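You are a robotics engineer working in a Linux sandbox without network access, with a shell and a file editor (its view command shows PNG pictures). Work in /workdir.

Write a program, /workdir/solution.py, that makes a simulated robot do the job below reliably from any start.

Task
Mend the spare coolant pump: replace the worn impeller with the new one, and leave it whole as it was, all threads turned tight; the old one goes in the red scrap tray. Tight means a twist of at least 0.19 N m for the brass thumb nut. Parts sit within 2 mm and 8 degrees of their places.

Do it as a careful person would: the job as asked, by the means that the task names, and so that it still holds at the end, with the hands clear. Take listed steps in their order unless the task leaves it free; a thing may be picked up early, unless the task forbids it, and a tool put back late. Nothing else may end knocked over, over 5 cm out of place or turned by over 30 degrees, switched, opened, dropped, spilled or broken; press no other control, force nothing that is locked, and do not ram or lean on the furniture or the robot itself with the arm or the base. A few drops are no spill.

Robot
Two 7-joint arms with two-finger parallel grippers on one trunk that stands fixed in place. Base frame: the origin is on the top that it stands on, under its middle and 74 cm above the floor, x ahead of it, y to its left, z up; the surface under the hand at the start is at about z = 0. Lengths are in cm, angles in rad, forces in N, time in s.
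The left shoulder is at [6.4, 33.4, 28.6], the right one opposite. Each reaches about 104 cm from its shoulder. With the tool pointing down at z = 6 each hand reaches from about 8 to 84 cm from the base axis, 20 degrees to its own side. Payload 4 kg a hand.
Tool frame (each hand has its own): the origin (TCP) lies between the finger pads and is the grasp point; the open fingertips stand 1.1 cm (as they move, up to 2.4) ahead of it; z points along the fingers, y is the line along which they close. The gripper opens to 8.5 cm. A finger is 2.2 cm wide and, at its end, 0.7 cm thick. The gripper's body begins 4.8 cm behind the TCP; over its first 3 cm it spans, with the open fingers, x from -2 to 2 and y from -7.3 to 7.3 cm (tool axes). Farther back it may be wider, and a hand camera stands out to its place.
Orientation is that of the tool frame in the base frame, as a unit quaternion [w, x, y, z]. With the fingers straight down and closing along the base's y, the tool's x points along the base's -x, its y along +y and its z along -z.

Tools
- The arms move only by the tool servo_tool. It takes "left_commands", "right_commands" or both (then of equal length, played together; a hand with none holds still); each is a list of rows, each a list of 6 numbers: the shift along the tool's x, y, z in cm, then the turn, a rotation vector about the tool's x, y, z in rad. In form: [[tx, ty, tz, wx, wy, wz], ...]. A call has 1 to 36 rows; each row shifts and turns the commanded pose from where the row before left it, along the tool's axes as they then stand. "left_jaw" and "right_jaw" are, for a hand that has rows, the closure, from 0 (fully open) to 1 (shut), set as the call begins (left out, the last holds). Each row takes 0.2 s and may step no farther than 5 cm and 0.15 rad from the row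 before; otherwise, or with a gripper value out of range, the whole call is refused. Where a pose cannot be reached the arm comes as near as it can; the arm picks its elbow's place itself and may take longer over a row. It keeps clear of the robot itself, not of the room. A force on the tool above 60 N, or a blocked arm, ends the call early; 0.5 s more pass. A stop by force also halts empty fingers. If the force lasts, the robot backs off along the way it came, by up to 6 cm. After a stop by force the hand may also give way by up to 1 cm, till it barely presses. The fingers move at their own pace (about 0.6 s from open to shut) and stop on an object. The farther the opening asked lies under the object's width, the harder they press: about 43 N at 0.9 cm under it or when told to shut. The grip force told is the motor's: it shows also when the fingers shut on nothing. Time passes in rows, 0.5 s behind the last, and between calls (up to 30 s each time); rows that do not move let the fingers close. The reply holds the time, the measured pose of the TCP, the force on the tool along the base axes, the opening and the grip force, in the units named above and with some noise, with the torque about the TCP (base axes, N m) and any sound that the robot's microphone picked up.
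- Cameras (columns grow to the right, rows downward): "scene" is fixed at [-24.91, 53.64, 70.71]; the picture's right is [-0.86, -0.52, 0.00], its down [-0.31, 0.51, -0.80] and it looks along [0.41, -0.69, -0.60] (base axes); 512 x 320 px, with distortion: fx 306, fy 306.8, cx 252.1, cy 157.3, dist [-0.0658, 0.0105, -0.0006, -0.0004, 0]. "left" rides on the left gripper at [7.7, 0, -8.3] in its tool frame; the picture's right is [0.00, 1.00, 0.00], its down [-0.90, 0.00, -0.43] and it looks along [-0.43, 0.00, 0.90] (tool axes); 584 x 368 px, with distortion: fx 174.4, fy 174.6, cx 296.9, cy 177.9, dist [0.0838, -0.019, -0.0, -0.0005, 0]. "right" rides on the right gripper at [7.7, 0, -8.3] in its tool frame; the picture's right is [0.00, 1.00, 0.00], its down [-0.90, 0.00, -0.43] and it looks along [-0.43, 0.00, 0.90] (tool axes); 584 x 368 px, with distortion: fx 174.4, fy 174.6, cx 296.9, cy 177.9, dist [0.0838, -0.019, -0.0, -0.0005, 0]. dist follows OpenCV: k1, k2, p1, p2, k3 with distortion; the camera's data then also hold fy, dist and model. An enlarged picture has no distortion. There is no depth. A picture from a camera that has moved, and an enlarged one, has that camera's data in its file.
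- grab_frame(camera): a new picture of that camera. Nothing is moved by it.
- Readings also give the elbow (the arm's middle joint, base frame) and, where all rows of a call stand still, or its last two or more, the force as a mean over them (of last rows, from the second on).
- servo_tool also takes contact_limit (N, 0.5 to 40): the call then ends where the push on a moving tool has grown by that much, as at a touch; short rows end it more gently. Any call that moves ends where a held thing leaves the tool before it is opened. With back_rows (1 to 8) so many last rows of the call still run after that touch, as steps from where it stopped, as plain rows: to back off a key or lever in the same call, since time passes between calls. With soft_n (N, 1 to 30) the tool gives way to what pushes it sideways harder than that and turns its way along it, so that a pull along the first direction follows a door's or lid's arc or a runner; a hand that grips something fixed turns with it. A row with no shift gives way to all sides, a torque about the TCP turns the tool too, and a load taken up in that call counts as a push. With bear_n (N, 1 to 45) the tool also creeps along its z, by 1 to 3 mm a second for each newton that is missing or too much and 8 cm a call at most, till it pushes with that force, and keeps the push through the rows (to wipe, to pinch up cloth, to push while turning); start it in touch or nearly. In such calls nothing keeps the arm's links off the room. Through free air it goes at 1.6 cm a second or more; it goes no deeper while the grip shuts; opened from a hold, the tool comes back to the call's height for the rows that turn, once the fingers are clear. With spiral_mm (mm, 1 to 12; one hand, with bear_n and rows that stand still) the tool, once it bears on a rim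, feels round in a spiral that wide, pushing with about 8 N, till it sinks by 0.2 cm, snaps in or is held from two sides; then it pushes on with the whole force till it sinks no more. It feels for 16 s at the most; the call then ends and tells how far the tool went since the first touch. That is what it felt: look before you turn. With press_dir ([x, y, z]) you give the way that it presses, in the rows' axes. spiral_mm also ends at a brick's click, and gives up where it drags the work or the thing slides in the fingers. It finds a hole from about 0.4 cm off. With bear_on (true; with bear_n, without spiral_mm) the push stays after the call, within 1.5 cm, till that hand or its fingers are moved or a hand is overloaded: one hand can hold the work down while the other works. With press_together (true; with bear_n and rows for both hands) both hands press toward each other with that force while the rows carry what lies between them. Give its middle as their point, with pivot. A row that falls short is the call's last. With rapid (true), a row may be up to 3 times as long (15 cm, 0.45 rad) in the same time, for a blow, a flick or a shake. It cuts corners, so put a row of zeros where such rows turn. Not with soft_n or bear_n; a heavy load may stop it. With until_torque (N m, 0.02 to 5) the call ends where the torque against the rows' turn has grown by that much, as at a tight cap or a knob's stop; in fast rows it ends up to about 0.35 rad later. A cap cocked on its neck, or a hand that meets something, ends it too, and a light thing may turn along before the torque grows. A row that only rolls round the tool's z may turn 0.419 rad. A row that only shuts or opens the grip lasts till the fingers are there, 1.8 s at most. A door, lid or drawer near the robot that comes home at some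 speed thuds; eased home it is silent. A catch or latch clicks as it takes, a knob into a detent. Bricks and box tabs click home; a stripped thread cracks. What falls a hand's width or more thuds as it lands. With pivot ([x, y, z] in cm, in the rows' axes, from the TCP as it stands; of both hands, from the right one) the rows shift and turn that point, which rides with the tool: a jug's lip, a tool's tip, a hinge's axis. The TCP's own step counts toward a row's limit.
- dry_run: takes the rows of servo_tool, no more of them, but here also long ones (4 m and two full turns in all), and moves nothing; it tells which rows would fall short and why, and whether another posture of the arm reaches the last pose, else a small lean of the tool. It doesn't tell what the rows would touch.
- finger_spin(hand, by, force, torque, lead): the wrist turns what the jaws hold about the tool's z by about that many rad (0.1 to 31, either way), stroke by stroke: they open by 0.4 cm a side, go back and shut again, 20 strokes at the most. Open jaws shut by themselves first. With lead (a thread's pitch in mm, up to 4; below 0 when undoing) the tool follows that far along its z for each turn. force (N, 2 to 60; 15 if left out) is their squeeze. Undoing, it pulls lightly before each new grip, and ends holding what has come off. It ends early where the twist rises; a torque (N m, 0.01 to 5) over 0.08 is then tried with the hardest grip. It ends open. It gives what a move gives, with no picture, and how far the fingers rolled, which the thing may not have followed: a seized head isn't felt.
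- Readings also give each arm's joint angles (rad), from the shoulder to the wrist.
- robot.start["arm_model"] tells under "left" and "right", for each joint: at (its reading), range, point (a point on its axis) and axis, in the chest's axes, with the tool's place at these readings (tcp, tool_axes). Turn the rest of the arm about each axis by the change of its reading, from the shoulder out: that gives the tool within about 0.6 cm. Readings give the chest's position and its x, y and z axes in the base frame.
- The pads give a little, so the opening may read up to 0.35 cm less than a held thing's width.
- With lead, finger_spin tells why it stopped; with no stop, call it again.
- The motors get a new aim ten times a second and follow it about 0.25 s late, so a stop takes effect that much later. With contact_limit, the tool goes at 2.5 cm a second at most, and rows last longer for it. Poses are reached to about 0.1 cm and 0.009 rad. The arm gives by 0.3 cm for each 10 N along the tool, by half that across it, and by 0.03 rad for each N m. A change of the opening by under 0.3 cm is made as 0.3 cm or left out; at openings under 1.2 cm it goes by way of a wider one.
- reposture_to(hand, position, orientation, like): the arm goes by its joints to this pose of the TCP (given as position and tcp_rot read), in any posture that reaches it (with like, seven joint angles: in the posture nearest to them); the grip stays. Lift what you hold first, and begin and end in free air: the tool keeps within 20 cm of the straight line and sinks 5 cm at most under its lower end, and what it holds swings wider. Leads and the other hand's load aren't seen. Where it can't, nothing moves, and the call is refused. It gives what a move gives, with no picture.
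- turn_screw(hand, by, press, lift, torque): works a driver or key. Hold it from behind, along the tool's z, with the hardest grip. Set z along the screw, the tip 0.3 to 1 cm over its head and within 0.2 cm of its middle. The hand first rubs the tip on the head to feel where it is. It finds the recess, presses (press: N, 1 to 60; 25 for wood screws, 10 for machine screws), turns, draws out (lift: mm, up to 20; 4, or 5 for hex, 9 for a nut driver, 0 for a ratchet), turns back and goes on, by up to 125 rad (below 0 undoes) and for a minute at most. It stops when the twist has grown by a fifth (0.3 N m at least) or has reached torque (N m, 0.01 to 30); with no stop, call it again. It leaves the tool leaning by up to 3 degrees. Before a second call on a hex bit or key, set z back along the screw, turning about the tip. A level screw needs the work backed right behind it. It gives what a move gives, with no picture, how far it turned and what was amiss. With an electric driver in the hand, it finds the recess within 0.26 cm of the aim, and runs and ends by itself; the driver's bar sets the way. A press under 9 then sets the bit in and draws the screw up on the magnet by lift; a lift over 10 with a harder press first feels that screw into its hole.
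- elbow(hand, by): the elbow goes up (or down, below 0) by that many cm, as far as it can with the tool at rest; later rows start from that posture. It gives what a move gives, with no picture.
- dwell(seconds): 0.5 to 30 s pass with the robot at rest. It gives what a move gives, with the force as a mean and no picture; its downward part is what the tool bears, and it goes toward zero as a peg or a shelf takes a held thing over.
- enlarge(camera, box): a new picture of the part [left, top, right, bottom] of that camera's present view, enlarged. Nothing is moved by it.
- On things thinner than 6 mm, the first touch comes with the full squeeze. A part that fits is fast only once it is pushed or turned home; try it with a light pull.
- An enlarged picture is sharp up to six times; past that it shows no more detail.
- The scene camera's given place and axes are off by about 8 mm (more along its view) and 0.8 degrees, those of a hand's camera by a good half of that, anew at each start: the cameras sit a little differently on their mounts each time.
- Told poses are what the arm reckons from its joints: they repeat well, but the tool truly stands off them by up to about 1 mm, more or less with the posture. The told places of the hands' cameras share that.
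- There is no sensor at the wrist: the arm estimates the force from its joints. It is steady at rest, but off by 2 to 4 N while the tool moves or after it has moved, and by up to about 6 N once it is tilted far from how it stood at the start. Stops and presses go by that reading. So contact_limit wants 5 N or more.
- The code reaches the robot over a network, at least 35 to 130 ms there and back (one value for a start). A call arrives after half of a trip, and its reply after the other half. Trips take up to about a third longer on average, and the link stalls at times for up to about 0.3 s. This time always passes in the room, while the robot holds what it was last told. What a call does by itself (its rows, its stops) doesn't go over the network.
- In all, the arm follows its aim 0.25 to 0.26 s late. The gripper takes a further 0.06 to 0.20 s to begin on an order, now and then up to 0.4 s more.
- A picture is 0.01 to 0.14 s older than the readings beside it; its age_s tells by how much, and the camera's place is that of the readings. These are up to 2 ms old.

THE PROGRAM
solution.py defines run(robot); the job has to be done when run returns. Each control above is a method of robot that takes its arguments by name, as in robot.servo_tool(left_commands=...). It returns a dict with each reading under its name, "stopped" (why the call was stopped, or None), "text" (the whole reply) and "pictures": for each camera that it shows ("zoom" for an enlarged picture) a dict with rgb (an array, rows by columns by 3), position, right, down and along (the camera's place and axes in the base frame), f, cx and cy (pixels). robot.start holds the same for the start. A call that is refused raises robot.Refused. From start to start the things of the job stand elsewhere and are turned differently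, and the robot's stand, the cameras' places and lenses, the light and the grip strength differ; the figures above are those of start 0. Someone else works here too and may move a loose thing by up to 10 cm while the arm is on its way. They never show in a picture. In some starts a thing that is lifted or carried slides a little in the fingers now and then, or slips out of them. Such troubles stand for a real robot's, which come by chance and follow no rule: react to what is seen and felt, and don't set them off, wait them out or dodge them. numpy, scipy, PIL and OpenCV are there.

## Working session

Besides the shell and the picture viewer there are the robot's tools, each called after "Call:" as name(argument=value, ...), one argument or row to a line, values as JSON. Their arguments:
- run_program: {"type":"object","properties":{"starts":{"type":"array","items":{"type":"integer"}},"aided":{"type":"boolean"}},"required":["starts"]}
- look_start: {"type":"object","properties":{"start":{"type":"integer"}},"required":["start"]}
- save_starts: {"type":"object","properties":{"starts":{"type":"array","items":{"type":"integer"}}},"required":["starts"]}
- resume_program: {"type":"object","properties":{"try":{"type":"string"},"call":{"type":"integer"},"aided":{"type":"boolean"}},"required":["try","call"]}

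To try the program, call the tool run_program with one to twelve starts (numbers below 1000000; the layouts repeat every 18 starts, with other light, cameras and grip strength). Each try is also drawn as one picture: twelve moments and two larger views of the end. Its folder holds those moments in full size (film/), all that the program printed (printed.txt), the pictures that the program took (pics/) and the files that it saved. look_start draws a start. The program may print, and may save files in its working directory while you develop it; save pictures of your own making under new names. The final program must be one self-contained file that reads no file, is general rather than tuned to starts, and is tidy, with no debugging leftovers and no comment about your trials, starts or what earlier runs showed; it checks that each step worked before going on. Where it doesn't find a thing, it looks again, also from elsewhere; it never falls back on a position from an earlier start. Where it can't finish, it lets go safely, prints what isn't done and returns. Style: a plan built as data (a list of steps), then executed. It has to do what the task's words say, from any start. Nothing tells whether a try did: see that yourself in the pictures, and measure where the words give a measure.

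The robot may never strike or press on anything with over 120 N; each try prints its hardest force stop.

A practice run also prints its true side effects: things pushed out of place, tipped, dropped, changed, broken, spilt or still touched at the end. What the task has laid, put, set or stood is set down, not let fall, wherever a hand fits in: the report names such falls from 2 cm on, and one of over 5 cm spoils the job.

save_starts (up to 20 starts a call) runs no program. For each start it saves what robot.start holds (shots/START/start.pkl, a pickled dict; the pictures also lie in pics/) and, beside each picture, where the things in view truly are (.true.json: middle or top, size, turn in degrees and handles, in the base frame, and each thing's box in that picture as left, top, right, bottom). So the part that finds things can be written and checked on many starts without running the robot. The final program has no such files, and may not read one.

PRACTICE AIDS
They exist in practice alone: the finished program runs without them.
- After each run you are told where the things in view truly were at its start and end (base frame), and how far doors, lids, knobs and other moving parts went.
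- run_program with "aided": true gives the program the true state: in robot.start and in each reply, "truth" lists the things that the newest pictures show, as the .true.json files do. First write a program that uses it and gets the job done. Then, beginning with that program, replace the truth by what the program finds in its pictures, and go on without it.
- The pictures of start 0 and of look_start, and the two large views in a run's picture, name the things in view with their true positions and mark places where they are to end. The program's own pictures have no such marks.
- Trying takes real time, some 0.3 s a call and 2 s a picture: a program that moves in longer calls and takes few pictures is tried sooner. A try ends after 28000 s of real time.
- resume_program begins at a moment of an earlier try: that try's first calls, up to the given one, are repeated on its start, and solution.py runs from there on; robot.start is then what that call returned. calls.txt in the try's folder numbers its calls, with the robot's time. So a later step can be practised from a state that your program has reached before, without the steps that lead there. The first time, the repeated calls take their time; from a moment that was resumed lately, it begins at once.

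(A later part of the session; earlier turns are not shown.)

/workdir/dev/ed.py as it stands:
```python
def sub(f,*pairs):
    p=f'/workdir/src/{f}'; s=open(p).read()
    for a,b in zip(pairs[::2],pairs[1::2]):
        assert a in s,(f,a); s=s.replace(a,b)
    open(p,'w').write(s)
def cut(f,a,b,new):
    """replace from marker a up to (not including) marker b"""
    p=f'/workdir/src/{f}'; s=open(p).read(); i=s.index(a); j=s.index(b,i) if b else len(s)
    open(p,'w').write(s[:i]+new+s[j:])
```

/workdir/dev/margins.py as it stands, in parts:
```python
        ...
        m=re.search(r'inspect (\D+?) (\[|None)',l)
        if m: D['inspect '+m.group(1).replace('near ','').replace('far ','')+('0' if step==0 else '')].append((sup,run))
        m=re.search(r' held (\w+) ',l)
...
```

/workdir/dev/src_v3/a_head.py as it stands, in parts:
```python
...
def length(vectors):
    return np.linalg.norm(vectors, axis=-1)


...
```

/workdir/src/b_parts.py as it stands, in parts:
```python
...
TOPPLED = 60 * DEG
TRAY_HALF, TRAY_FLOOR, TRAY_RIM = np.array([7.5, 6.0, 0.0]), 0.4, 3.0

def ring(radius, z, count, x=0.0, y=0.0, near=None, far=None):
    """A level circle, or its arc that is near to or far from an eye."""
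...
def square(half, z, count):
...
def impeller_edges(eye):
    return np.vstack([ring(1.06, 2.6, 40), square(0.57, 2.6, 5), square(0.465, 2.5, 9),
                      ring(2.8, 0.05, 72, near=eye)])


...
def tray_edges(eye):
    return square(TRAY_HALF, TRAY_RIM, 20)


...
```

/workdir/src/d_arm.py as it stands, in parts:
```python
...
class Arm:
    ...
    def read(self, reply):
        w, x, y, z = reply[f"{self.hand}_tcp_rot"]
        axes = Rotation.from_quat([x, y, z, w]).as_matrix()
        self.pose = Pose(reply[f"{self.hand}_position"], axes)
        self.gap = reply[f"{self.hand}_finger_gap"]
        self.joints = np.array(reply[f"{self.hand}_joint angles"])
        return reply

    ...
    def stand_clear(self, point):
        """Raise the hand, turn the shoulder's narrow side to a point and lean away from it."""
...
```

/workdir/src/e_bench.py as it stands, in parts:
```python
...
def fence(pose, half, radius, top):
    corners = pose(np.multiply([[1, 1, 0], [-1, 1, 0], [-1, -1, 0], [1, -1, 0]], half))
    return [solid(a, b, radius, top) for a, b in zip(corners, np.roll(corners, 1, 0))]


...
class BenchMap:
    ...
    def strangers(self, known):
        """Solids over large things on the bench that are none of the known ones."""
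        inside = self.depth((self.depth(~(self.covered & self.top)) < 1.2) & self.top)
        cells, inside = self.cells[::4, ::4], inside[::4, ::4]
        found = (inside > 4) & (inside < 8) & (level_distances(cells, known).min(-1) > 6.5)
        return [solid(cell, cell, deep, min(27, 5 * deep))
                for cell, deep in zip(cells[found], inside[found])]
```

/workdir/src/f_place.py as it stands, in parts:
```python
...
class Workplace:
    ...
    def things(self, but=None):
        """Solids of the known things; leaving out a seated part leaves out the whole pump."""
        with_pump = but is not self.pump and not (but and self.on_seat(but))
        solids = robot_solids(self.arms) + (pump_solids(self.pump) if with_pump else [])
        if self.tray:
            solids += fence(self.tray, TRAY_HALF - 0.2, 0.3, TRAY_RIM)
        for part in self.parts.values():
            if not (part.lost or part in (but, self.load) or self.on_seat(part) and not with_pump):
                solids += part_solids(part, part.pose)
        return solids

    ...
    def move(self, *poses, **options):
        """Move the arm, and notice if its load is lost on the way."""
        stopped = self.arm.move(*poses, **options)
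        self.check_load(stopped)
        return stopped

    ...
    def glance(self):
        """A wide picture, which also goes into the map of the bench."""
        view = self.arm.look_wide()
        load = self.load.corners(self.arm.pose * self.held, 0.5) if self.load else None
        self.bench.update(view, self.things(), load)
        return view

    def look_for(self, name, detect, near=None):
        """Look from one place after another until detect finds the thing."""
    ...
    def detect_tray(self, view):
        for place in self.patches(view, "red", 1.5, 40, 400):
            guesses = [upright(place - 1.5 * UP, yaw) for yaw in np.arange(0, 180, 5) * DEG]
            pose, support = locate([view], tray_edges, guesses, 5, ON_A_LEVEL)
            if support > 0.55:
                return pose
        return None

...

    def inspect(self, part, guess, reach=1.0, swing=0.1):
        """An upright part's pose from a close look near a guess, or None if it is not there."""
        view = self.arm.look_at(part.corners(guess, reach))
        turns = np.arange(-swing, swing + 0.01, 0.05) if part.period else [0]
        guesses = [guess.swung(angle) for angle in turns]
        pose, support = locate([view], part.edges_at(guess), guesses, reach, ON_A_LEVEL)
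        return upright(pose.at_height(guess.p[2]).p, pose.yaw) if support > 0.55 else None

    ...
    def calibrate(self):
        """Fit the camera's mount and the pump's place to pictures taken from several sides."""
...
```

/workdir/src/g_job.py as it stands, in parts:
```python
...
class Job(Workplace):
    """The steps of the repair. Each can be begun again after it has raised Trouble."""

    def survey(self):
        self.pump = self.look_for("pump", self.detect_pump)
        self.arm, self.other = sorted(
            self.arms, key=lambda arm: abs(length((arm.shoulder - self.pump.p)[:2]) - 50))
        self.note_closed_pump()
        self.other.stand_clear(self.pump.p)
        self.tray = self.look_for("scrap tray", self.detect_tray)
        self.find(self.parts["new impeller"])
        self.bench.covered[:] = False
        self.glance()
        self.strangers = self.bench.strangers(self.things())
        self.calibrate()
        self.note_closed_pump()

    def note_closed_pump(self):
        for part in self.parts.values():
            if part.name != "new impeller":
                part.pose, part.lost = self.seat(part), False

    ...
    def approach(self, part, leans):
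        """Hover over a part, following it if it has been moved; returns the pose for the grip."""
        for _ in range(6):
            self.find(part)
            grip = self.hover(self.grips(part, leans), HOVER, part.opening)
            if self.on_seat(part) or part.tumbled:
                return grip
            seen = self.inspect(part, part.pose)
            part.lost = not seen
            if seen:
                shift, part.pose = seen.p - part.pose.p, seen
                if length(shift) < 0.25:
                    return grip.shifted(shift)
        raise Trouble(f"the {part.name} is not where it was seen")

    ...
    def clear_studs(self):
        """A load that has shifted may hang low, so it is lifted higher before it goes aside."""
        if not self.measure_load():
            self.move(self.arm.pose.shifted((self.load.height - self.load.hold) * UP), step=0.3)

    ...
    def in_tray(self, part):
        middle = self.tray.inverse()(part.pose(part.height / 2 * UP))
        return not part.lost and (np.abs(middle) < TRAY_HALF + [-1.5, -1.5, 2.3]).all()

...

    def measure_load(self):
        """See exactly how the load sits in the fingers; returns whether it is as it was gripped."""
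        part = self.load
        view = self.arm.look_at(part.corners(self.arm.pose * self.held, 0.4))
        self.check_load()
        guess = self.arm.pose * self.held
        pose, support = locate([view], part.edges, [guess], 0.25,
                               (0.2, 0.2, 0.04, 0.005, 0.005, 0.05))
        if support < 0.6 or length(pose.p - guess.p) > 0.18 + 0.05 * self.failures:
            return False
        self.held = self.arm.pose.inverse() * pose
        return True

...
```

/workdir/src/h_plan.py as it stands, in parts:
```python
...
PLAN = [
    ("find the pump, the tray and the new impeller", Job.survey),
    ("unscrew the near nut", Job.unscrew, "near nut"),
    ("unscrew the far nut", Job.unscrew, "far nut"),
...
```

```bash
cd /workdir && cat > /tmp/e.py <<'E'
exec(open('/workdir/dev/ed.py').read())
sub('b_parts.py','''    return np.vstack([ring(1.06, 2.6, 40), square(0.57, 2.6, 5), square(0.465, 2.5, 9),
                      ring(2.8, 0.05, 72, near=eye)])
''','''    """From afar, the two edges of the square hole's chamfer look like one."""
    chamfer = [square(0.57, 2.6, 5), square(0.465, 2.5, 9)]
    hole = chamfer if length(eye) < 25 else [square(0.55, 2.6, 9)]
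    return np.vstack([ring(1.06, 2.6, 40), ring(2.8, 0.05, 72, near=eye)] + hole)
''','    return square(TRAY_HALF, TRAY_RIM, 20)','    return square(TRAY_HALF, TRAY_RIM, 20)','np.array([7.5, 6.0, 0.0])','np.array([7.3, 5.8, 0.0])')
sub('f_place.py','fence(self.tray, TRAY_HALF - 0.2, 0.3, TRAY_RIM)','fence(self.tray, TRAY_HALF, 0.3, TRAY_RIM)','''            if support > 0.55:
                return pose
''','''            if support > 0.5:
                return pose
''')
sub('g_job.py','TRAY_HALF + [-1.5, -1.5, 2.3]','TRAY_HALF + [-1.3, -1.3, 2.3]','seen = self.inspect(part, part.pose)\n','seen = self.inspect(part, part.pose, 1.6)\n',
'''        if not self.measure_load():
            self.move(''','''        if not self.measure_load(0.4):
            self.move(''','''        if not self.measure_load():
            raise''','''        if not self.measure_load(0.18 + 0.05 * self.failures):
            raise''','def measure_load(self):','def measure_load(self, within):','length(pose.p - guess.p) > 0.18 + 0.05 * self.failures:','length(pose.p - guess.p) > within:')
cut('g_job.py','    def survey(self):','    def note_closed_pump','''    def find_pump(self):
        """Find the pump, choose the arm that reaches it best and have the other stand clear."""
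        self.pump = self.look_for("pump", self.detect_pump)
        self.arm, self.other = sorted(
            self.arms, key=lambda arm: abs(length((arm.shoulder - self.pump.p)[:2]) - 50))
        self.note_closed_pump()
        self.other.stand_clear(self.pump.p)

    def survey(self):
        self.tray = self.look_for("scrap tray", self.detect_tray)
        self.bench.covered[:] = False
        self.glance()
        self.strangers = self.bench.strangers(self.things())

    def measure_pump(self):
        self.calibrate()
        self.note_closed_pump()

''')
sub('h_plan.py','''    ("find the pump, the tray and the new impeller", Job.survey),
''','''    ("find the pump", Job.find_pump),
    ("find the scrap tray and what else is on the bench", Job.survey),
    ("measure the pump's place", Job.measure_pump),
    ("find the new impeller", Job.find, "new impeller"),
''')
sub('f_place.py','def inspect(self, part, guess, reach=1.0, swing=0.1):','def inspect(self, part, guess, reach, swing=0.1):')
E
python3 /tmp/e.py; sed -i "s/'0' if step==0/'0' if step<4/" dev/margins.py; python3 dev/lint.py; python3 dev/build.py dev; for s in 112 113 114 115 116 117; do echo -n "$s:$((s%18)) "; done
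```

```text
unused []
strainer_edges {'eye'}
pump_outline {'eye'}
tray_edges {'eye'}
undefined {'trouble'}
112:4 113:5 114:6 115:7 116:8 117:9 
```

Call:
run_program(
  starts=[112,113,114,115,116,117,118,119,120,121,122,123],
  aided=false,
)

```text
start 112: the program ran to its end; ended at 1005 s after 562 calls; force stops 0; side effects: pump impeller is still touched; picture: runs/038_start112/film.png
truly, at the start (base frame, cm): new impeller middle [15.7, -26.3, 1.3], turned 104.0 degrees; pump cover middle [11.2, -10.0, 12.7], turned -90.0 degrees; brass thumb nut middle [11.2, -4.2, 12.5], turned -90.0 degrees; brass thumb nut middle [11.2, -15.8, 12.5], turned -90.0 degrees; red scrap tray top [24.3, 10.6, 0.4], turned -114.0 degrees; leaflet middle [42.0, -31.5, 13.3], turned -110.0 degrees
truly, at the end (base frame, cm): new impeller middle [11.2, -10.2, 15.7], turned -90.0 degrees; pump cover middle [27.1, -13.5, 1.8], turned -60.0 degrees; white shaft cap middle [21.1, -21.2, 0.7], turned -90.0 degrees; brass thumb nut middle [30.4, -3.7, 0.8], turned -12.0 degrees; brass thumb nut middle [37.3, -3.3, 0.8], turned -7.0 degrees; worn impeller middle [24.2, 10.6, 1.7], turned -30.0 degrees; red scrap tray top [24.3, 10.6, 0.4], turned -114.0 degrees; red scrap tray middle [24.3, 10.6, 1.5], turned -114.0 degrees; leaflet middle [42.0, -31.5, 13.3], turned -110.0 degrees
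eat[2])
    ~~~~~~~~~~~^^^^^^^^^^^^^^^^^^^^
  File "solution.py", line 1474, in insert
    if not self.measure_load(0.18 + 0.05 * self.failures):
           ~~~~~~~~~~~~~~~~~^^^^^^^^^^^^^^^^^^^^^^^^^^^^^
  File "solution.py", line 1666, in g
    r=f(s,*a,**k); fn(s,r,*a); return r
                   ~~^^^^^^^^
TypeError: <lambda>() takes 2 positional arguments but 3 were given

fit the new impeller: <lambda>() takes 2 positional arguments but 3 were given
File "solution.py", line 1615, in carry_out
    action(job, *(job.parts[name] for name in names))
    ~~~~~~^^^^^^^^^^^^^^^^^^^^^^^^^^^^^^^^^^^^^^^^^^^
  File "solution.py", line 1511, in fit
    self.insert(part, part.seat[2])
    ~~~~~~~~~~~^^^^^^^^^^^^^^^^^^^^
  File "solution.py", line 1474, in insert
    if not self.measure_load(0.18 + 0.05 * self.failures):
           ~~~~~~~~~~~~~~~~~^^^^^^^^^^^^^^^^^^^^^^^^^^^^^
  File "solution.py", line 1666, in g
    r=f(s,*a,**k); fn(s,r,*a); return r
                   ~~^^^^^^^^
TypeError: <lambda>() takes 2 positional arguments but 3 were given

fit the new impeller: <lambda>() takes 2 positional arguments but 3 were given
File "solution.py", line 1615, in carry_out
    action(job, *(job.parts[name] for name in names))
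    ~~~~~~^^^^^^^^^^^^^^^^^^^^^^^^^^^^^^^^^^^^^^^^^^^
  File "solution.py", line 1511, in fit
    self.insert(part, part.seat[2])
    ~~~~~~~~~~~^^^^^^^^^^^^^^^^^^^^
  File "solution.py", line 1474, in insert
    if not self.measure_load(0.18 + 0.05 * self.failures):
           ~~~~~~~~~~~~~~~~~^^^^^^^^^^^^^^^^^^^^^^^^^^^^^
  File "solution.py", line 1666, in g
    r=f(s,*a,**k); fn(s,r,*a); return r
                   ~~^^^^^^^^
TypeError: <lambda>() takes 2 positional arguments but 3 were given

fit the new impeller: the new impeller slipped out of the fingers
fit the new impeller: <lambda>() takes 2 positional arguments but 3 were given
File "solution.py", line 1615, in carry_out
    action(job, *(job.parts[name] for name in names))
    ~~~~~~^^^^^^^^^^^^^^^^^^^^^^^^^^^^^^^^^^^^^^^^^^^
  File "solution.py", line 1511, in fit
    self.insert(part, part.seat[2])
    ~~~~~~~~~~~^^^^^^^^^^^^^^^^^^^^
  File "solution.py", line 1474, in insert
    if not self.measure_load(0.18 + 0.05 * self.failures):
           ~~~~~~~~~~~~~~~~~^^^^^^^^^^^^^^^^^^^^^^^^^^^^^
  File "solution.py", line 1666, in g
    r=f(s,*a,**k); fn(s,r,*a); return r
                   ~~^^^^^^^^
TypeError: <lambda>() takes 2 positional arguments but 3 were given

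GAVE UP at 9

start 113: the program ran to its end; ended at 683 s after 362 calls; force stops 0; side effects: pump impeller is still touched; picture: runs/038_start113/film.png
truly, at the start (base frame, cm): new impeller middle [18.1, -29.4, 1.3], turned -167.0 degrees; pump cover middle [11.2, -10.0, 12.7], turned -90.0 degrees; brass thumb nut middle [11.2, -4.2, 12.5], turned -90.0 degrees; brass thumb nut middle [11.2, -15.8, 12.5], turned -90.0 degrees; red scrap tray top [6.9, 17.8, 0.4], turned -95.0 degrees; leaflet middle [42.7, -35.4, 13.3], turned -72.0 degrees
truly, at the end (base frame, cm): new impeller middle [11.2, -10.0, 15.8], turned -180.0 degrees; pump cover middle [27.1, -4.6, 1.8], turned -90.0 degrees; white shaft cap middle [27.1, 9.0, 0.7], turned -90.0 degrees; brass thumb nut middle [19.6, 4.5, 0.8], turned 24.0 degrees; brass thumb nut middle [0.1, -19.5, 0.8], turned 14.0 degrees; worn impeller middle [7.5, 17.6, 1.7], turned -78.0 degrees; red scrap tray top [6.9, 17.8, 0.4], turned -95.0 degrees; red scrap tray middle [6.9, 17.8, 1.5], turned -95.0 degrees; leaflet middle [42.7, -35.4, 13.3], turned -72.0 degrees
File "solution.py", line 1511, in fit
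    self.insert(part, part.seat[2])
    ~~~~~~~~~~~^^^^^^^^^^^^^^^^^^^^
  File "solution.py", line 1474, in insert
    if not self.measure_load(0.18 + 0.05 * self.failures):
           ~~~~~~~~~~~~~~~~~^^^^^^^^^^^^^^^^^^^^^^^^^^^^^
  File "solution.py", line 1666, in g
    r=f(s,*a,**k); fn(s,r,*a); return r
                   ~~^^^^^^^^
TypeError: <lambda>() takes 2 positional arguments but 3 were given

fit the new impeller: <lambda>() takes 2 positional arguments but 3 were given
File "solution.py", line 1615, in carry_out
    action(job, *(job.parts[name] for name in names))
    ~~~~~~^^^^^^^^^^^^^^^^^^^^^^^^^^^^^^^^^^^^^^^^^^^
  File "solution.py", line 1511, in fit
    self.insert(part, part.seat[2])
    ~~~~~~~~~~~^^^^^^^^^^^^^^^^^^^^
  File "solution.py", line 1474, in insert
    if not self.measure_load(0.18 + 0.05 * self.failures):
           ~~~~~~~~~~~~~~~~~^^^^^^^^^^^^^^^^^^^^^^^^^^^^^
  File "solution.py", line 1666, in g
    r=f(s,*a,**k); fn(s,r,*a); return r
                   ~~^^^^^^^^
TypeError: <lambda>() takes 2 positional arguments but 3 were given

fit the new impeller: <lambda>() takes 2 positional arguments but 3 were given
File "solution.py", line 1615, in carry_out
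    action(job, *(job.parts[name] for name in names))
    ~~~~~~^^^^^^^^^^^^^^^^^^^^^^^^^^^^^^^^^^^^^^^^^^^
  File "solution.py", line 1511, in fit
    self.insert(part, part.seat[2])
    ~~~~~~~~~~~^^^^^^^^^^^^^^^^^^^^
  File "solution.py", line 1474, in insert
    if not self.measure_load(0.18 + 0.05 * self.failures):
           ~~~~~~~~~~~~~~~~~^^^^^^^^^^^^^^^^^^^^^^^^^^^^^
  File "solution.py", line 1666, in g
    r=f(s,*a,**k); fn(s,r,*a); return r
                   ~~^^^^^^^^
TypeError: <lambda>() takes 2 positional arguments but 3 were given

fit the new impeller: <lambda>() takes 2 positional arguments but 3 were given
File "solution.py", line 1615, in carry_out
    action(job, *(job.parts[name] for name in names))
    ~~~~~~^^^^^^^^^^^^^^^^^^^^^^^^^^^^^^^^^^^^^^^^^^^
  File "solution.py", line 1511, in fit
    self.insert(part, part.seat[2])
    ~~~~~~~~~~~^^^^^^^^^^^^^^^^^^^^
  File "solution.py", line 1474, in insert
    if not self.measure_load(0.18 + 0.05 * self.failures):
           ~~~~~~~~~~~~~~~~~^^^^^^^^^^^^^^^^^^^^^^^^^^^^^
  File "solution.py", line 1666, in g
    r=f(s,*a,**k); fn(s,r,*a); return r
                   ~~^^^^^^^^
TypeError: <lambda>() takes 2 positional arguments but 3 were given

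GAVE UP at 9

start 114: the program ran to its end; ended at 662 s after 378 calls; force stops 0; side effects: pump impeller is still touched; picture: runs/038_start114/film.png
truly, at the start (base frame, cm): new impeller middle [19.4, 39.4, 1.3], turned -81.0 degrees; pump cover middle [8.8, 10.0, 12.7], turned 90.0 degrees; brass thumb nut middle [8.8, 4.2, 12.5], turned 90.0 degrees; brass thumb nut middle [8.8, 15.8, 12.5], turned 90.0 degrees; red scrap tray top [6.4, -15.1, 0.4], turned 101.0 degrees
truly, at the end (base frame, cm): new impeller middle [8.9, 10.0, 15.7], turned -90.0 degrees; pump cover middle [-3.0, 19.7, 1.8], turned 90.0 degrees; white shaft cap middle [21.1, 1.5, 0.7], turned 90.0 degrees; brass thumb nut middle [16.6, -2.9, 0.8], turned 42.0 degrees; brass thumb nut middle [19.6, 21.1, 0.8], turned 34.0 degrees; worn impeller middle [6.6, -14.0, 1.7], turned 150.0 degrees; red scrap tray top [6.4, -15.1, 0.4], turned 101.0 degrees; red scrap tray middle [6.4, -15.1, 1.5], turned 101.0 degrees; leaflet middle [-26.3, 35.2, 13.3], turned 81.0 degrees
File "solution.py", line 1511, in fit
    self.insert(part, part.seat[2])
    ~~~~~~~~~~~^^^^^^^^^^^^^^^^^^^^
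  File "solution.py", line 1474, in insert
    if not self.measure_load(0.18 + 0.05 * self.failures):
           ~~~~~~~~~~~~~~~~~^^^^^^^^^^^^^^^^^^^^^^^^^^^^^
  File "solution.py", line 1666, in g
    r=f(s,*a,**k); fn(s,r,*a); return r
                   ~~^^^^^^^^
TypeError: <lambda>() takes 2 positional arguments but 3 were given

fit the new impeller: <lambda>() takes 2 positional arguments but 3 were given
File "solution.py", line 1615, in carry_out
    action(job, *(job.parts[name] for name in names))
    ~~~~~~^^^^^^^^^^^^^^^^^^^^^^^^^^^^^^^^^^^^^^^^^^^
  File "solution.py", line 1511, in fit
    self.insert(part, part.seat[2])
    ~~~~~~~~~~~^^^^^^^^^^^^^^^^^^^^
  File "solution.py", line 1474, in insert
    if not self.measure_load(0.18 + 0.05 * self.failures):
           ~~~~~~~~~~~~~~~~~^^^^^^^^^^^^^^^^^^^^^^^^^^^^^
  File "solution.py", line 1666, in g
    r=f(s,*a,**k); fn(s,r,*a); return r
                   ~~^^^^^^^^
TypeError: <lambda>() takes 2 positional arguments but 3 were given

fit the new impeller: <lambda>() takes 2 positional arguments but 3 were given
File "solution.py", line 1615, in carry_out
    action(job, *(job.parts[name] for name in names))
    ~~~~~~^^^^^^^^^^^^^^^^^^^^^^^^^^^^^^^^^^^^^^^^^^^
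  File "solution.py", line 1511, in fit
    self.insert(part, part.seat[2])
    ~~~~~~~~~~~^^^^^^^^^^^^^^^^^^^^
  File "solution.py", line 1474, in insert
    if not self.measure_load(0.18 + 0.05 * self.failures):
           ~~~~~~~~~~~~~~~~~^^^^^^^^^^^^^^^^^^^^^^^^^^^^^
  File "solution.py", line 1666, in g
    r=f(s,*a,**k); fn(s,r,*a); return r
                   ~~^^^^^^^^
TypeError: <lambda>() takes 2 positional arguments but 3 were given

fit the new impeller: <lambda>() takes 2 positional arguments but 3 were given
File "solution.py", line 1615, in carry_out
    action(job, *(job.parts[name] for name in names))
    ~~~~~~^^^^^^^^^^^^^^^^^^^^^^^^^^^^^^^^^^^^^^^^^^^
  File "solution.py", line 1511, in fit
    self.insert(part, part.seat[2])
    ~~~~~~~~~~~^^^^^^^^^^^^^^^^^^^^
  File "solution.py", line 1474, in insert
    if not self.measure_load(0.18 + 0.05 * self.failures):
           ~~~~~~~~~~~~~~~~~^^^^^^^^^^^^^^^^^^^^^^^^^^^^^
  File "solution.py", line 1666, in g
    r=f(s,*a,**k); fn(s,r,*a); return r
                   ~~^^^^^^^^
TypeError: <lambda>() takes 2 positional arguments but 3 were given

GAVE UP at 9

start 115: the program ran to its end; ended at 783 s after 391 calls; force stops 0; side effects: worn impeller was dropped, not set down; pump impeller was dropped, not set down; picture: runs/038_start115/film.png
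truly, at the start (base frame, cm): new impeller middle [16.5, -4.8, 1.3], turned -36.0 degrees; pump cover middle [8.8, 10.0, 12.7], turned 90.0 degrees; brass thumb nut middle [8.8, 4.2, 12.5], turned 90.0 degrees; brass thumb nut middle [8.8, 15.8, 12.5], turned 90.0 degrees; red scrap tray top [1.0, -16.2, 0.4], turned 59.0 degrees
truly, at the end (base frame, cm): new impeller middle [20.6, -7.1, 1.8], turned 93.0 degrees; pump cover middle [-6.0, 19.5, 1.8], turned 90.0 degrees; white shaft cap middle [21.0, 15.0, 0.7], turned 90.0 degrees; brass thumb nut middle [21.1, 2.9, 0.8], turned 45.0 degrees; brass thumb nut middle [19.5, 21.0, 0.8], turned -1.0 degrees; worn impeller middle [1.5, -15.8, 1.7], turned 116.0 degrees; red scrap tray top [1.0, -16.2, 0.4], turned 59.0 degrees; red scrap tray middle [1.0, -16.2, 1.5], turned 59.0 degrees
line 1474, in insert
    if not self.measure_load(0.18 + 0.05 * self.failures):
           ~~~~~~~~~~~~~~~~~^^^^^^^^^^^^^^^^^^^^^^^^^^^^^
  File "solution.py", line 1666, in g
    r=f(s,*a,**k); fn(s,r,*a); return r
                   ~~^^^^^^^^
TypeError: <lambda>() takes 2 positional arguments but 3 were given

fit the new impeller: <lambda>() takes 2 positional arguments but 3 were given
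File "solution.py", line 1615, in carry_out
    action(job, *(job.parts[name] for name in names))
    ~~~~~~^^^^^^^^^^^^^^^^^^^^^^^^^^^^^^^^^^^^^^^^^^^
  File "solution.py", line 1511, in fit
    self.insert(part, part.seat[2])
    ~~~~~~~~~~~^^^^^^^^^^^^^^^^^^^^
  File "solution.py", line 1474, in insert
    if not self.measure_load(0.18 + 0.05 * self.failures):
           ~~~~~~~~~~~~~~~~~^^^^^^^^^^^^^^^^^^^^^^^^^^^^^
  File "solution.py", line 1666, in g
    r=f(s,*a,**k); fn(s,r,*a); return r
                   ~~^^^^^^^^
TypeError: <lambda>() takes 2 positional arguments but 3 were given

fit the new impeller: <lambda>() takes 2 positional arguments but 3 were given
File "solution.py", line 1615, in carry_out
    action(job, *(job.parts[name] for name in names))
    ~~~~~~^^^^^^^^^^^^^^^^^^^^^^^^^^^^^^^^^^^^^^^^^^^
  File "solution.py", line 1511, in fit
    self.insert(part, part.seat[2])
    ~~~~~~~~~~~^^^^^^^^^^^^^^^^^^^^
  File "solution.py", line 1474, in insert
    if not self.measure_load(0.18 + 0.05 * self.failures):
           ~~~~~~~~~~~~~~~~~^^^^^^^^^^^^^^^^^^^^^^^^^^^^^
  File "solution.py", line 1666, in g
    r=f(s,*a,**k); fn(s,r,*a); return r
                   ~~^^^^^^^^
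TypeError: <lambda>() takes 2 positional arguments but 3 were given

fit the new impeller: the new impeller slipped out of the fingers
fit the new impeller: <lambda>() takes 2 positional arguments but 3 were given
File "solution.py", line 1615, in carry_out
    action(job, *(job.parts[name] for name in names))
    ~~~~~~^^^^^^^^^^^^^^^^^^^^^^^^^^^^^^^^^^^^^^^^^^^
  File "solution.py", line 1511, in fit
    self.insert(part, part.seat[2])
    ~~~~~~~~~~~^^^^^^^^^^^^^^^^^^^^
  File "solution.py", line 1474, in insert
    if not self.measure_load(0.18 + 0.05 * self.failures):
           ~~~~~~~~~~~~~~~~~^^^^^^^^^^^^^^^^^^^^^^^^^^^^^
  File "solution.py", line 1666, in g
    r=f(s,*a,**k); fn(s,r,*a); return r
                   ~~^^^^^^^^
TypeError: <lambda>() takes 2 positional arguments but 3 were given

fit the new impeller: the new impeller slipped out of the fingers
GAVE UP at 9

start 116: the program ran to its end; ended at 755 s after 349 calls; force stops 0; side effects: none; picture: runs/038_start116/film.png
truly, at the start (base frame, cm): new impeller middle [20.1, -30.5, 1.3], turned 54.0 degrees; pump cover middle [11.2, -10.0, 12.7], turned -90.0 degrees; brass thumb nut middle [11.2, -4.2, 12.5], turned -90.0 degrees; brass thumb nut middle [11.2, -15.8, 12.5], turned -90.0 degrees; red scrap tray top [7.5, 16.4, 0.4], turned -74.0 degrees; leaflet middle [50.1, -21.3, 13.3], turned -88.0 degrees
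truly, at the end (base frame, cm): new impeller middle [20.1, -30.5, 1.3], turned 54.0 degrees; pump cover middle [11.2, -10.0, 12.7], turned -90.0 degrees; brass thumb nut middle [0.9, 4.6, 1.1], turned -51.0 degrees; brass thumb nut middle [11.2, -15.8, 12.5], turned -90.0 degrees; red scrap tray top [7.5, 16.4, 0.4], turned -74.0 degrees; leaflet middle [53.0, -21.1, 13.3], turned -95.0 degrees; red scrap tray middle [7.5, 16.4, 1.5], turned -74.0 degrees
unscrew the near nut: <lambda>() takes 2 positional arguments but 3 were given
me] for name in names))
    ~~~~~~^^^^^^^^^^^^^^^^^^^^^^^^^^^^^^^^^^^^^^^^^^^
  File "solution.py", line 1432, in unscrew
    if left < 0 and self.comes_off(nut, grip):
                    ~~~~~~~~~~~~~~^^^^^^^^^^^
  File "solution.py", line 1447, in comes_off
    self.clear_studs()
    ~~~~~~~~~~~~~~~~^^
  File "solution.py", line 1268, in clear_studs
    if not self.measure_load(0.4):
           ~~~~~~~~~~~~~~~~~^^^^^
  File "solution.py", line 1666, in g
    r=f(s,*a,**k); fn(s,r,*a); return r
                   ~~^^^^^^^^
TypeError: <lambda>() takes 2 positional arguments but 3 were given

unscrew the near nut: the near nut slipped out of the fingers
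unscrew the near nut: the near nut is nowhere to be seen
unscrew the near nut: the near nut is nowhere to be seen
DEV STOP cut short

start 117: the program ran to its end; ended at 689 s after 343 calls; force stops 0; side effects: pump impeller is still touched; picture: runs/038_start117/film.png
truly, at the start (base frame, cm): new impeller middle [7.5, -23.2, 1.3], turned 144.0 degrees; pump cover middle [11.2, -10.0, 12.7], turned -90.0 degrees; brass thumb nut middle [11.2, -4.2, 12.5], turned -90.0 degrees; brass thumb nut middle [11.2, -15.8, 12.5], turned -90.0 degrees; red scrap tray top [17.6, 15.3, 0.4], turned -111.0 degrees; leaflet middle [30.8, -41.3, 13.3], turned -99.0 degrees
truly, at the end (base frame, cm): new impeller middle [11.2, -9.9, 15.6], turned 89.0 degrees; pump cover middle [27.1, -6.0, 1.8], turned -90.0 degrees; white shaft cap middle [31.7, 14.8, 0.7], turned -120.0 degrees; brass thumb nut middle [28.6, 7.4, 0.8], turned 12.0 degrees; brass thumb nut middle [37.5, -10.6, 0.8], turned 13.0 degrees; worn impeller middle [17.8, 15.0, 1.7], turned 164.0 degrees; red scrap tray top [17.6, 15.3, 0.4], turned -111.0 degrees; red scrap tray middle [17.6, 15.3, 1.5], turned -111.0 degrees; leaflet middle [30.8, -41.3, 13.3], turned -99.0 degrees
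File "solution.py", line 1511, in fit
    self.insert(part, part.seat[2])
    ~~~~~~~~~~~^^^^^^^^^^^^^^^^^^^^
  File "solution.py", line 1474, in insert
    if not self.measure_load(0.18 + 0.05 * self.failures):
           ~~~~~~~~~~~~~~~~~^^^^^^^^^^^^^^^^^^^^^^^^^^^^^
  File "solution.py", line 1666, in g
    r=f(s,*a,**k); fn(s,r,*a); return r
                   ~~^^^^^^^^
TypeError: <lambda>() takes 2 positional arguments but 3 were given

fit the new impeller: <lambda>() takes 2 positional arguments but 3 were given
File "solution.py", line 1615, in carry_out
    action(job, *(job.parts[name] for name in names))
    ~~~~~~^^^^^^^^^^^^^^^^^^^^^^^^^^^^^^^^^^^^^^^^^^^
  File "solution.py", line 1511, in fit
    self.insert(part, part.seat[2])
    ~~~~~~~~~~~^^^^^^^^^^^^^^^^^^^^
  File "solution.py", line 1474, in insert
    if not self.measure_load(0.18 + 0.05 * self.failures):
           ~~~~~~~~~~~~~~~~~^^^^^^^^^^^^^^^^^^^^^^^^^^^^^
  File "solution.py", line 1666, in g
    r=f(s,*a,**k); fn(s,r,*a); return r
                   ~~^^^^^^^^
TypeError: <lambda>() takes 2 positional arguments but 3 were given

fit the new impeller: <lambda>() takes 2 positional arguments but 3 were given
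File "solution.py", line 1615, in carry_out
    action(job, *(job.parts[name] for name in names))
    ~~~~~~^^^^^^^^^^^^^^^^^^^^^^^^^^^^^^^^^^^^^^^^^^^
  File "solution.py", line 1511, in fit
    self.insert(part, part.seat[2])
    ~~~~~~~~~~~^^^^^^^^^^^^^^^^^^^^
  File "solution.py", line 1474, in insert
    if not self.measure_load(0.18 + 0.05 * self.failures):
           ~~~~~~~~~~~~~~~~~^^^^^^^^^^^^^^^^^^^^^^^^^^^^^
  File "solution.py", line 1666, in g
    r=f(s,*a,**k); fn(s,r,*a); return r
                   ~~^^^^^^^^
TypeError: <lambda>() takes 2 positional arguments but 3 were given

fit the new impeller: <lambda>() takes 2 positional arguments but 3 were given
File "solution.py", line 1615, in carry_out
    action(job, *(job.parts[name] for name in names))
    ~~~~~~^^^^^^^^^^^^^^^^^^^^^^^^^^^^^^^^^^^^^^^^^^^
  File "solution.py", line 1511, in fit
    self.insert(part, part.seat[2])
    ~~~~~~~~~~~^^^^^^^^^^^^^^^^^^^^
  File "solution.py", line 1474, in insert
    if not self.measure_load(0.18 + 0.05 * self.failures):
           ~~~~~~~~~~~~~~~~~^^^^^^^^^^^^^^^^^^^^^^^^^^^^^
  File "solution.py", line 1666, in g
    r=f(s,*a,**k); fn(s,r,*a); return r
                   ~~^^^^^^^^
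TypeError: <lambda>() takes 2 positional arguments but 3 were given

GAVE UP at 9

start 118: the program ran to its end; ended at 691 s after 413 calls; force stops 0; side effects: pump impeller is still touched; picture: runs/038_start118/film.png
truly, at the start (base frame, cm): new impeller middle [17.7, 32.1, 1.3], turned 112.0 degrees; pump cover middle [13.8, 15.0, 12.7], turned 90.0 degrees; brass thumb nut middle [13.8, 9.2, 12.5], turned 90.0 degrees; brass thumb nut middle [13.8, 20.8, 12.5], turned 90.0 degrees; red scrap tray top [4.3, -16.3, 0.4], turned 78.0 degrees
truly, at the end (base frame, cm): new impeller middle [13.9, 14.9, 15.7], turned 179.0 degrees; pump cover middle [21.0, -1.6, 1.8], turned 60.0 degrees; white shaft cap middle [25.6, 10.5, 0.7], turned 180.0 degrees; brass thumb nut middle [24.1, -12.0, 0.8], turned 74.0 degrees; brass thumb nut middle [24.0, 25.6, 0.8], turned 115.0 degrees; worn impeller middle [4.7, -16.2, 1.7], turned 157.0 degrees; red scrap tray top [4.3, -16.3, 0.4], turned 78.0 degrees; red scrap tray middle [4.3, -16.3, 1.5], turned 78.0 degrees; leaflet middle [-18.2, 32.1, 13.3], turned 98.0 degrees
eat[2])
    ~~~~~~~~~~~^^^^^^^^^^^^^^^^^^^^
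  File "solution.py", line 1474, in insert
    if not self.measure_load(0.18 + 0.05 * self.failures):
           ~~~~~~~~~~~~~~~~~^^^^^^^^^^^^^^^^^^^^^^^^^^^^^
  File "solution.py", line 1666, in g
    r=f(s,*a,**k); fn(s,r,*a); return r
                   ~~^^^^^^^^
TypeError: <lambda>() takes 2 positional arguments but 3 were given

fit the new impeller: the new impeller slipped out of the fingers
fit the new impeller: <lambda>() takes 2 positional arguments but 3 were given
File "solution.py", line 1615, in carry_out
    action(job, *(job.parts[name] for name in names))
    ~~~~~~^^^^^^^^^^^^^^^^^^^^^^^^^^^^^^^^^^^^^^^^^^^
  File "solution.py", line 1511, in fit
    self.insert(part, part.seat[2])
    ~~~~~~~~~~~^^^^^^^^^^^^^^^^^^^^
  File "solution.py", line 1474, in insert
    if not self.measure_load(0.18 + 0.05 * self.failures):
           ~~~~~~~~~~~~~~~~~^^^^^^^^^^^^^^^^^^^^^^^^^^^^^
  File "solution.py", line 1666, in g
    r=f(s,*a,**k); fn(s,r,*a); return r
                   ~~^^^^^^^^
TypeError: <lambda>() takes 2 positional arguments but 3 were given

fit the new impeller: <lambda>() takes 2 positional arguments but 3 were given
File "solution.py", line 1615, in carry_out
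    action(job, *(job.parts[name] for name in names))
    ~~~~~~^^^^^^^^^^^^^^^^^^^^^^^^^^^^^^^^^^^^^^^^^^^
  File "solution.py", line 1511, in fit
    self.insert(part, part.seat[2])
    ~~~~~~~~~~~^^^^^^^^^^^^^^^^^^^^
  File "solution.py", line 1474, in insert
    if not self.measure_load(0.18 + 0.05 * self.failures):
           ~~~~~~~~~~~~~~~~~^^^^^^^^^^^^^^^^^^^^^^^^^^^^^
  File "solution.py", line 1666, in g
    r=f(s,*a,**k); fn(s,r,*a); return r
                   ~~^^^^^^^^
TypeError: <lambda>() takes 2 positional arguments but 3 were given

fit the new impeller: <lambda>() takes 2 positional arguments but 3 were given
File "solution.py", line 1615, in carry_out
    action(job, *(job.parts[name] for name in names))
    ~~~~~~^^^^^^^^^^^^^^^^^^^^^^^^^^^^^^^^^^^^^^^^^^^
  File "solution.py", line 1511, in fit
    self.insert(part, part.seat[2])
    ~~~~~~~~~~~^^^^^^^^^^^^^^^^^^^^
  File "solution.py", line 1474, in insert
    if not self.measure_load(0.18 + 0.05 * self.failures):
           ~~~~~~~~~~~~~~~~~^^^^^^^^^^^^^^^^^^^^^^^^^^^^^
  File "solution.py", line 1666, in g
    r=f(s,*a,**k); fn(s,r,*a); return r
                   ~~^^^^^^^^
TypeError: <lambda>() takes 2 positional arguments but 3 were given

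GAVE UP at 9

start 119: the program ran to its end; ended at 652 s after 342 calls; force stops 0; side effects: pump impeller is still touched; picture: runs/038_start119/film.png
truly, at the start (base frame, cm): new impeller middle [20.8, 19.9, 1.3], turned -108.0 degrees; pump cover middle [13.8, 5.0, 12.7], turned 90.0 degrees; brass thumb nut middle [13.8, -0.8, 12.5], turned 90.0 degrees; brass thumb nut middle [13.8, 10.8, 12.5], turned 90.0 degrees; red scrap tray top [11.4, -13.2, 0.4], turned 92.0 degrees
truly, at the end (base frame, cm): new impeller middle [13.7, 5.0, 15.7], turned 0.0 degrees; pump cover middle [24.1, 30.0, 1.8], turned 120.0 degrees; white shaft cap middle [25.6, -3.0, 0.7], turned 60.0 degrees; brass thumb nut middle [25.5, 12.1, 0.8], turned 42.0 degrees; brass thumb nut middle [7.5, 17.9, 0.8], turned 62.0 degrees; worn impeller middle [11.8, -13.0, 1.7], turned -179.0 degrees; red scrap tray top [11.4, -13.2, 0.4], turned 92.0 degrees; red scrap tray middle [11.4, -13.2, 1.5], turned 92.0 degrees; leaflet middle [-12.2, 32.3, 13.3], turned 92.0 degrees
File "solution.py", line 1511, in fit
    self.insert(part, part.seat[2])
    ~~~~~~~~~~~^^^^^^^^^^^^^^^^^^^^
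  File "solution.py", line 1474, in insert
    if not self.measure_load(0.18 + 0.05 * self.failures):
           ~~~~~~~~~~~~~~~~~^^^^^^^^^^^^^^^^^^^^^^^^^^^^^
  File "solution.py", line 1666, in g
    r=f(s,*a,**k); fn(s,r,*a); return r
                   ~~^^^^^^^^
TypeError: <lambda>() takes 2 positional arguments but 3 were given

fit the new impeller: <lambda>() takes 2 positional arguments but 3 were given
File "solution.py", line 1615, in carry_out
    action(job, *(job.parts[name] for name in names))
    ~~~~~~^^^^^^^^^^^^^^^^^^^^^^^^^^^^^^^^^^^^^^^^^^^
  File "solution.py", line 1511, in fit
    self.insert(part, part.seat[2])
    ~~~~~~~~~~~^^^^^^^^^^^^^^^^^^^^
  File "solution.py", line 1474, in insert
    if not self.measure_load(0.18 + 0.05 * self.failures):
           ~~~~~~~~~~~~~~~~~^^^^^^^^^^^^^^^^^^^^^^^^^^^^^
  File "solution.py", line 1666, in g
    r=f(s,*a,**k); fn(s,r,*a); return r
                   ~~^^^^^^^^
TypeError: <lambda>() takes 2 positional arguments but 3 were given

fit the new impeller: <lambda>() takes 2 positional arguments but 3 were given
File "solution.py", line 1615, in carry_out
    action(job, *(job.parts[name] for name in names))
    ~~~~~~^^^^^^^^^^^^^^^^^^^^^^^^^^^^^^^^^^^^^^^^^^^
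  File "solution.py", line 1511, in fit
    self.insert(part, part.seat[2])
    ~~~~~~~~~~~^^^^^^^^^^^^^^^^^^^^
  File "solution.py", line 1474, in insert
    if not self.measure_load(0.18 + 0.05 * self.failures):
           ~~~~~~~~~~~~~~~~~^^^^^^^^^^^^^^^^^^^^^^^^^^^^^
  File "solution.py", line 1666, in g
    r=f(s,*a,**k); fn(s,r,*a); return r
                   ~~^^^^^^^^
TypeError: <lambda>() takes 2 positional arguments but 3 were given

fit the new impeller: <lambda>() takes 2 positional arguments but 3 were given
File "solution.py", line 1615, in carry_out
    action(job, *(job.parts[name] for name in names))
    ~~~~~~^^^^^^^^^^^^^^^^^^^^^^^^^^^^^^^^^^^^^^^^^^^
  File "solution.py", line 1511, in fit
    self.insert(part, part.seat[2])
    ~~~~~~~~~~~^^^^^^^^^^^^^^^^^^^^
  File "solution.py", line 1474, in insert
    if not self.measure_load(0.18 + 0.05 * self.failures):
           ~~~~~~~~~~~~~~~~~^^^^^^^^^^^^^^^^^^^^^^^^^^^^^
  File "solution.py", line 1666, in g
    r=f(s,*a,**k); fn(s,r,*a); return r
                   ~~^^^^^^^^
TypeError: <lambda>() takes 2 positional arguments but 3 were given

GAVE UP at 9

start 120: the program ran to its end; ended at 795 s after 498 calls; force stops 0; side effects: pump impeller is still touched; picture: runs/038_start120/film.png
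truly, at the start (base frame, cm): new impeller middle [23.4, 55.1, 1.3], turned 110.0 degrees; pump cover middle [13.8, 20.0, 12.7], turned 90.0 degrees; brass thumb nut middle [13.8, 14.2, 12.5], turned 90.0 degrees; brass thumb nut middle [13.8, 25.8, 12.5], turned 90.0 degrees; red scrap tray top [18.7, -5.3, 0.4], turned 61.0 degrees; red scrap tray middle [18.7, -5.3, 1.5], turned 61.0 degrees
truly, at the end (base frame, cm): new impeller middle [13.8, 20.0, 15.8], turned 90.0 degrees; pump cover middle [-1.4, 18.9, 1.8], turned 119.0 degrees; white shaft cap middle [25.5, 15.1, 0.7], turned 90.0 degrees; brass thumb nut middle [24.0, 9.1, 0.8], turned 62.0 degrees; brass thumb nut middle [23.1, 26.9, 0.8], turned -125.0 degrees; worn impeller middle [18.8, -4.9, 1.7], turned 135.0 degrees; red scrap tray top [18.7, -5.3, 0.4], turned 61.0 degrees; red scrap tray middle [18.7, -5.3, 1.5], turned 61.0 degrees; leaflet middle [-21.2, 31.2, 13.3], turned 108.0 degrees
File "solution.py", line 1511, in fit
    self.insert(part, part.seat[2])
    ~~~~~~~~~~~^^^^^^^^^^^^^^^^^^^^
  File "solution.py", line 1474, in insert
    if not self.measure_load(0.18 + 0.05 * self.failures):
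           ~~~~~~~~~~~~~~~~~^^^^^^^^^^^^^^^^^^^^^^^^^^^^^
  File "solution.py", line 1666, in g
    r=f(s,*a,**k); fn(s,r,*a); return r
                   ~~^^^^^^^^
TypeError: <lambda>() takes 2 positional arguments but 3 were given

fit the new impeller: <lambda>() takes 2 positional arguments but 3 were given
File "solution.py", line 1615, in carry_out
    action(job, *(job.parts[name] for name in names))
    ~~~~~~^^^^^^^^^^^^^^^^^^^^^^^^^^^^^^^^^^^^^^^^^^^
  File "solution.py", line 1511, in fit
    self.insert(part, part.seat[2])
    ~~~~~~~~~~~^^^^^^^^^^^^^^^^^^^^
  File "solution.py", line 1474, in insert
    if not self.measure_load(0.18 + 0.05 * self.failures):
           ~~~~~~~~~~~~~~~~~^^^^^^^^^^^^^^^^^^^^^^^^^^^^^
  File "solution.py", line 1666, in g
    r=f(s,*a,**k); fn(s,r,*a); return r
                   ~~^^^^^^^^
TypeError: <lambda>() takes 2 positional arguments but 3 were given

fit the new impeller: <lambda>() takes 2 positional arguments but 3 were given
File "solution.py", line 1615, in carry_out
    action(job, *(job.parts[name] for name in names))
    ~~~~~~^^^^^^^^^^^^^^^^^^^^^^^^^^^^^^^^^^^^^^^^^^^
  File "solution.py", line 1511, in fit
    self.insert(part, part.seat[2])
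    ~~~~~~~~~~~^^^^^^^^^^^^^^^^^^^^
  File "solution.py", line 1474, in insert
    if not self.measure_load(0.18 + 0.05 * self.failures):
           ~~~~~~~~~~~~~~~~~^^^^^^^^^^^^^^^^^^^^^^^^^^^^^
  File "solution.py", line 1666, in g
    r=f(s,*a,**k); fn(s,r,*a); return r
                   ~~^^^^^^^^
TypeError: <lambda>() takes 2 positional arguments but 3 were given

fit the new impeller: <lambda>() takes 2 positional arguments but 3 were given
File "solution.py", line 1615, in carry_out
    action(job, *(job.parts[name] for name in names))
    ~~~~~~^^^^^^^^^^^^^^^^^^^^^^^^^^^^^^^^^^^^^^^^^^^
  File "solution.py", line 1511, in fit
    self.insert(part, part.seat[2])
    ~~~~~~~~~~~^^^^^^^^^^^^^^^^^^^^
  File "solution.py", line 1474, in insert
    if not self.measure_load(0.18 + 0.05 * self.failures):
           ~~~~~~~~~~~~~~~~~^^^^^^^^^^^^^^^^^^^^^^^^^^^^^
  File "solution.py", line 1666, in g
    r=f(s,*a,**k); fn(s,r,*a); return r
                   ~~^^^^^^^^
TypeError: <lambda>() takes 2 positional arguments but 3 were given

GAVE UP at 9

start 121: the program ran to its end; ended at 697 s after 391 calls; force stops 0; side effects: pump impeller is still touched; picture: runs/038_start121/film.png
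truly, at the start (base frame, cm): new impeller middle [22.9, 29.9, 1.3], turned 145.0 degrees; pump cover middle [13.8, 15.0, 12.7], turned 90.0 degrees; brass thumb nut middle [13.8, 9.2, 12.5], turned 90.0 degrees; brass thumb nut middle [13.8, 20.8, 12.5], turned 90.0 degrees; red scrap tray middle [13.7, -11.6, 1.5], turned 88.0 degrees
truly, at the end (base frame, cm): new impeller middle [13.8, 15.0, 15.7], turned 0.0 degrees; pump cover middle [24.1, 3.1, 1.8], turned 90.0 degrees; white shaft cap middle [15.1, 1.5, 0.7], turned 60.0 degrees; brass thumb nut middle [25.5, -11.9, 0.8], turned 65.0 degrees; brass thumb nut middle [25.5, 22.6, 0.8], turned 86.0 degrees; worn impeller middle [14.0, -11.7, 1.7], turned 122.0 degrees; red scrap tray top [13.7, -11.6, 0.4], turned 88.0 degrees; red scrap tray middle [13.7, -11.6, 1.5], turned 88.0 degrees; leaflet middle [-16.0, 32.9, 13.3], turned 92.0 degrees
File "solution.py", line 1511, in fit
    self.insert(part, part.seat[2])
    ~~~~~~~~~~~^^^^^^^^^^^^^^^^^^^^
  File "solution.py", line 1474, in insert
    if not self.measure_load(0.18 + 0.05 * self.failures):
           ~~~~~~~~~~~~~~~~~^^^^^^^^^^^^^^^^^^^^^^^^^^^^^
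  File "solution.py", line 1666, in g
    r=f(s,*a,**k); fn(s,r,*a); return r
                   ~~^^^^^^^^
TypeError: <lambda>() takes 2 positional arguments but 3 were given

fit the new impeller: <lambda>() takes 2 positional arguments but 3 were given
File "solution.py", line 1615, in carry_out
    action(job, *(job.parts[name] for name in names))
    ~~~~~~^^^^^^^^^^^^^^^^^^^^^^^^^^^^^^^^^^^^^^^^^^^
  File "solution.py", line 1511, in fit
    self.insert(part, part.seat[2])
    ~~~~~~~~~~~^^^^^^^^^^^^^^^^^^^^
  File "solution.py", line 1474, in insert
    if not self.measure_load(0.18 + 0.05 * self.failures):
           ~~~~~~~~~~~~~~~~~^^^^^^^^^^^^^^^^^^^^^^^^^^^^^
  File "solution.py", line 1666, in g
    r=f(s,*a,**k); fn(s,r,*a); return r
                   ~~^^^^^^^^
TypeError: <lambda>() takes 2 positional arguments but 3 were given

fit the new impeller: <lambda>() takes 2 positional arguments but 3 were given
File "solution.py", line 1615, in carry_out
    action(job, *(job.parts[name] for name in names))
    ~~~~~~^^^^^^^^^^^^^^^^^^^^^^^^^^^^^^^^^^^^^^^^^^^
  File "solution.py", line 1511, in fit
    self.insert(part, part.seat[2])
    ~~~~~~~~~~~^^^^^^^^^^^^^^^^^^^^
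  File "solution.py", line 1474, in insert
    if not self.measure_load(0.18 + 0.05 * self.failures):
           ~~~~~~~~~~~~~~~~~^^^^^^^^^^^^^^^^^^^^^^^^^^^^^
  File "solution.py", line 1666, in g
    r=f(s,*a,**k); fn(s,r,*a); return r
                   ~~^^^^^^^^
TypeError: <lambda>() takes 2 positional arguments but 3 were given

fit the new impeller: <lambda>() takes 2 positional arguments but 3 were given
File "solution.py", line 1615, in carry_out
    action(job, *(job.parts[name] for name in names))
    ~~~~~~^^^^^^^^^^^^^^^^^^^^^^^^^^^^^^^^^^^^^^^^^^^
  File "solution.py", line 1511, in fit
    self.insert(part, part.seat[2])
    ~~~~~~~~~~~^^^^^^^^^^^^^^^^^^^^
  File "solution.py", line 1474, in insert
    if not self.measure_load(0.18 + 0.05 * self.failures):
           ~~~~~~~~~~~~~~~~~^^^^^^^^^^^^^^^^^^^^^^^^^^^^^
  File "solution.py", line 1666, in g
    r=f(s,*a,**k); fn(s,r,*a); return r
                   ~~^^^^^^^^
TypeError: <lambda>() takes 2 positional arguments but 3 were given

GAVE UP at 9

start 122: the program ran to its end; ended at 1477 s after 723 calls; force stops 0; side effects: pump keeper on the floor; picture: runs/038_start122/film.png
truly, at the start (base frame, cm): new impeller middle [18.2, 22.9, 1.3], turned 50.0 degrees; pump cover middle [13.8, 5.0, 12.7], turned 90.0 degrees; brass thumb nut middle [13.8, -0.8, 12.5], turned 90.0 degrees; brass thumb nut middle [13.8, 10.8, 12.5], turned 90.0 degrees; red scrap tray top [20.3, -15.5, 0.4], turned 93.0 degrees; red scrap tray middle [20.3, -15.5, 1.5], turned 93.0 degrees
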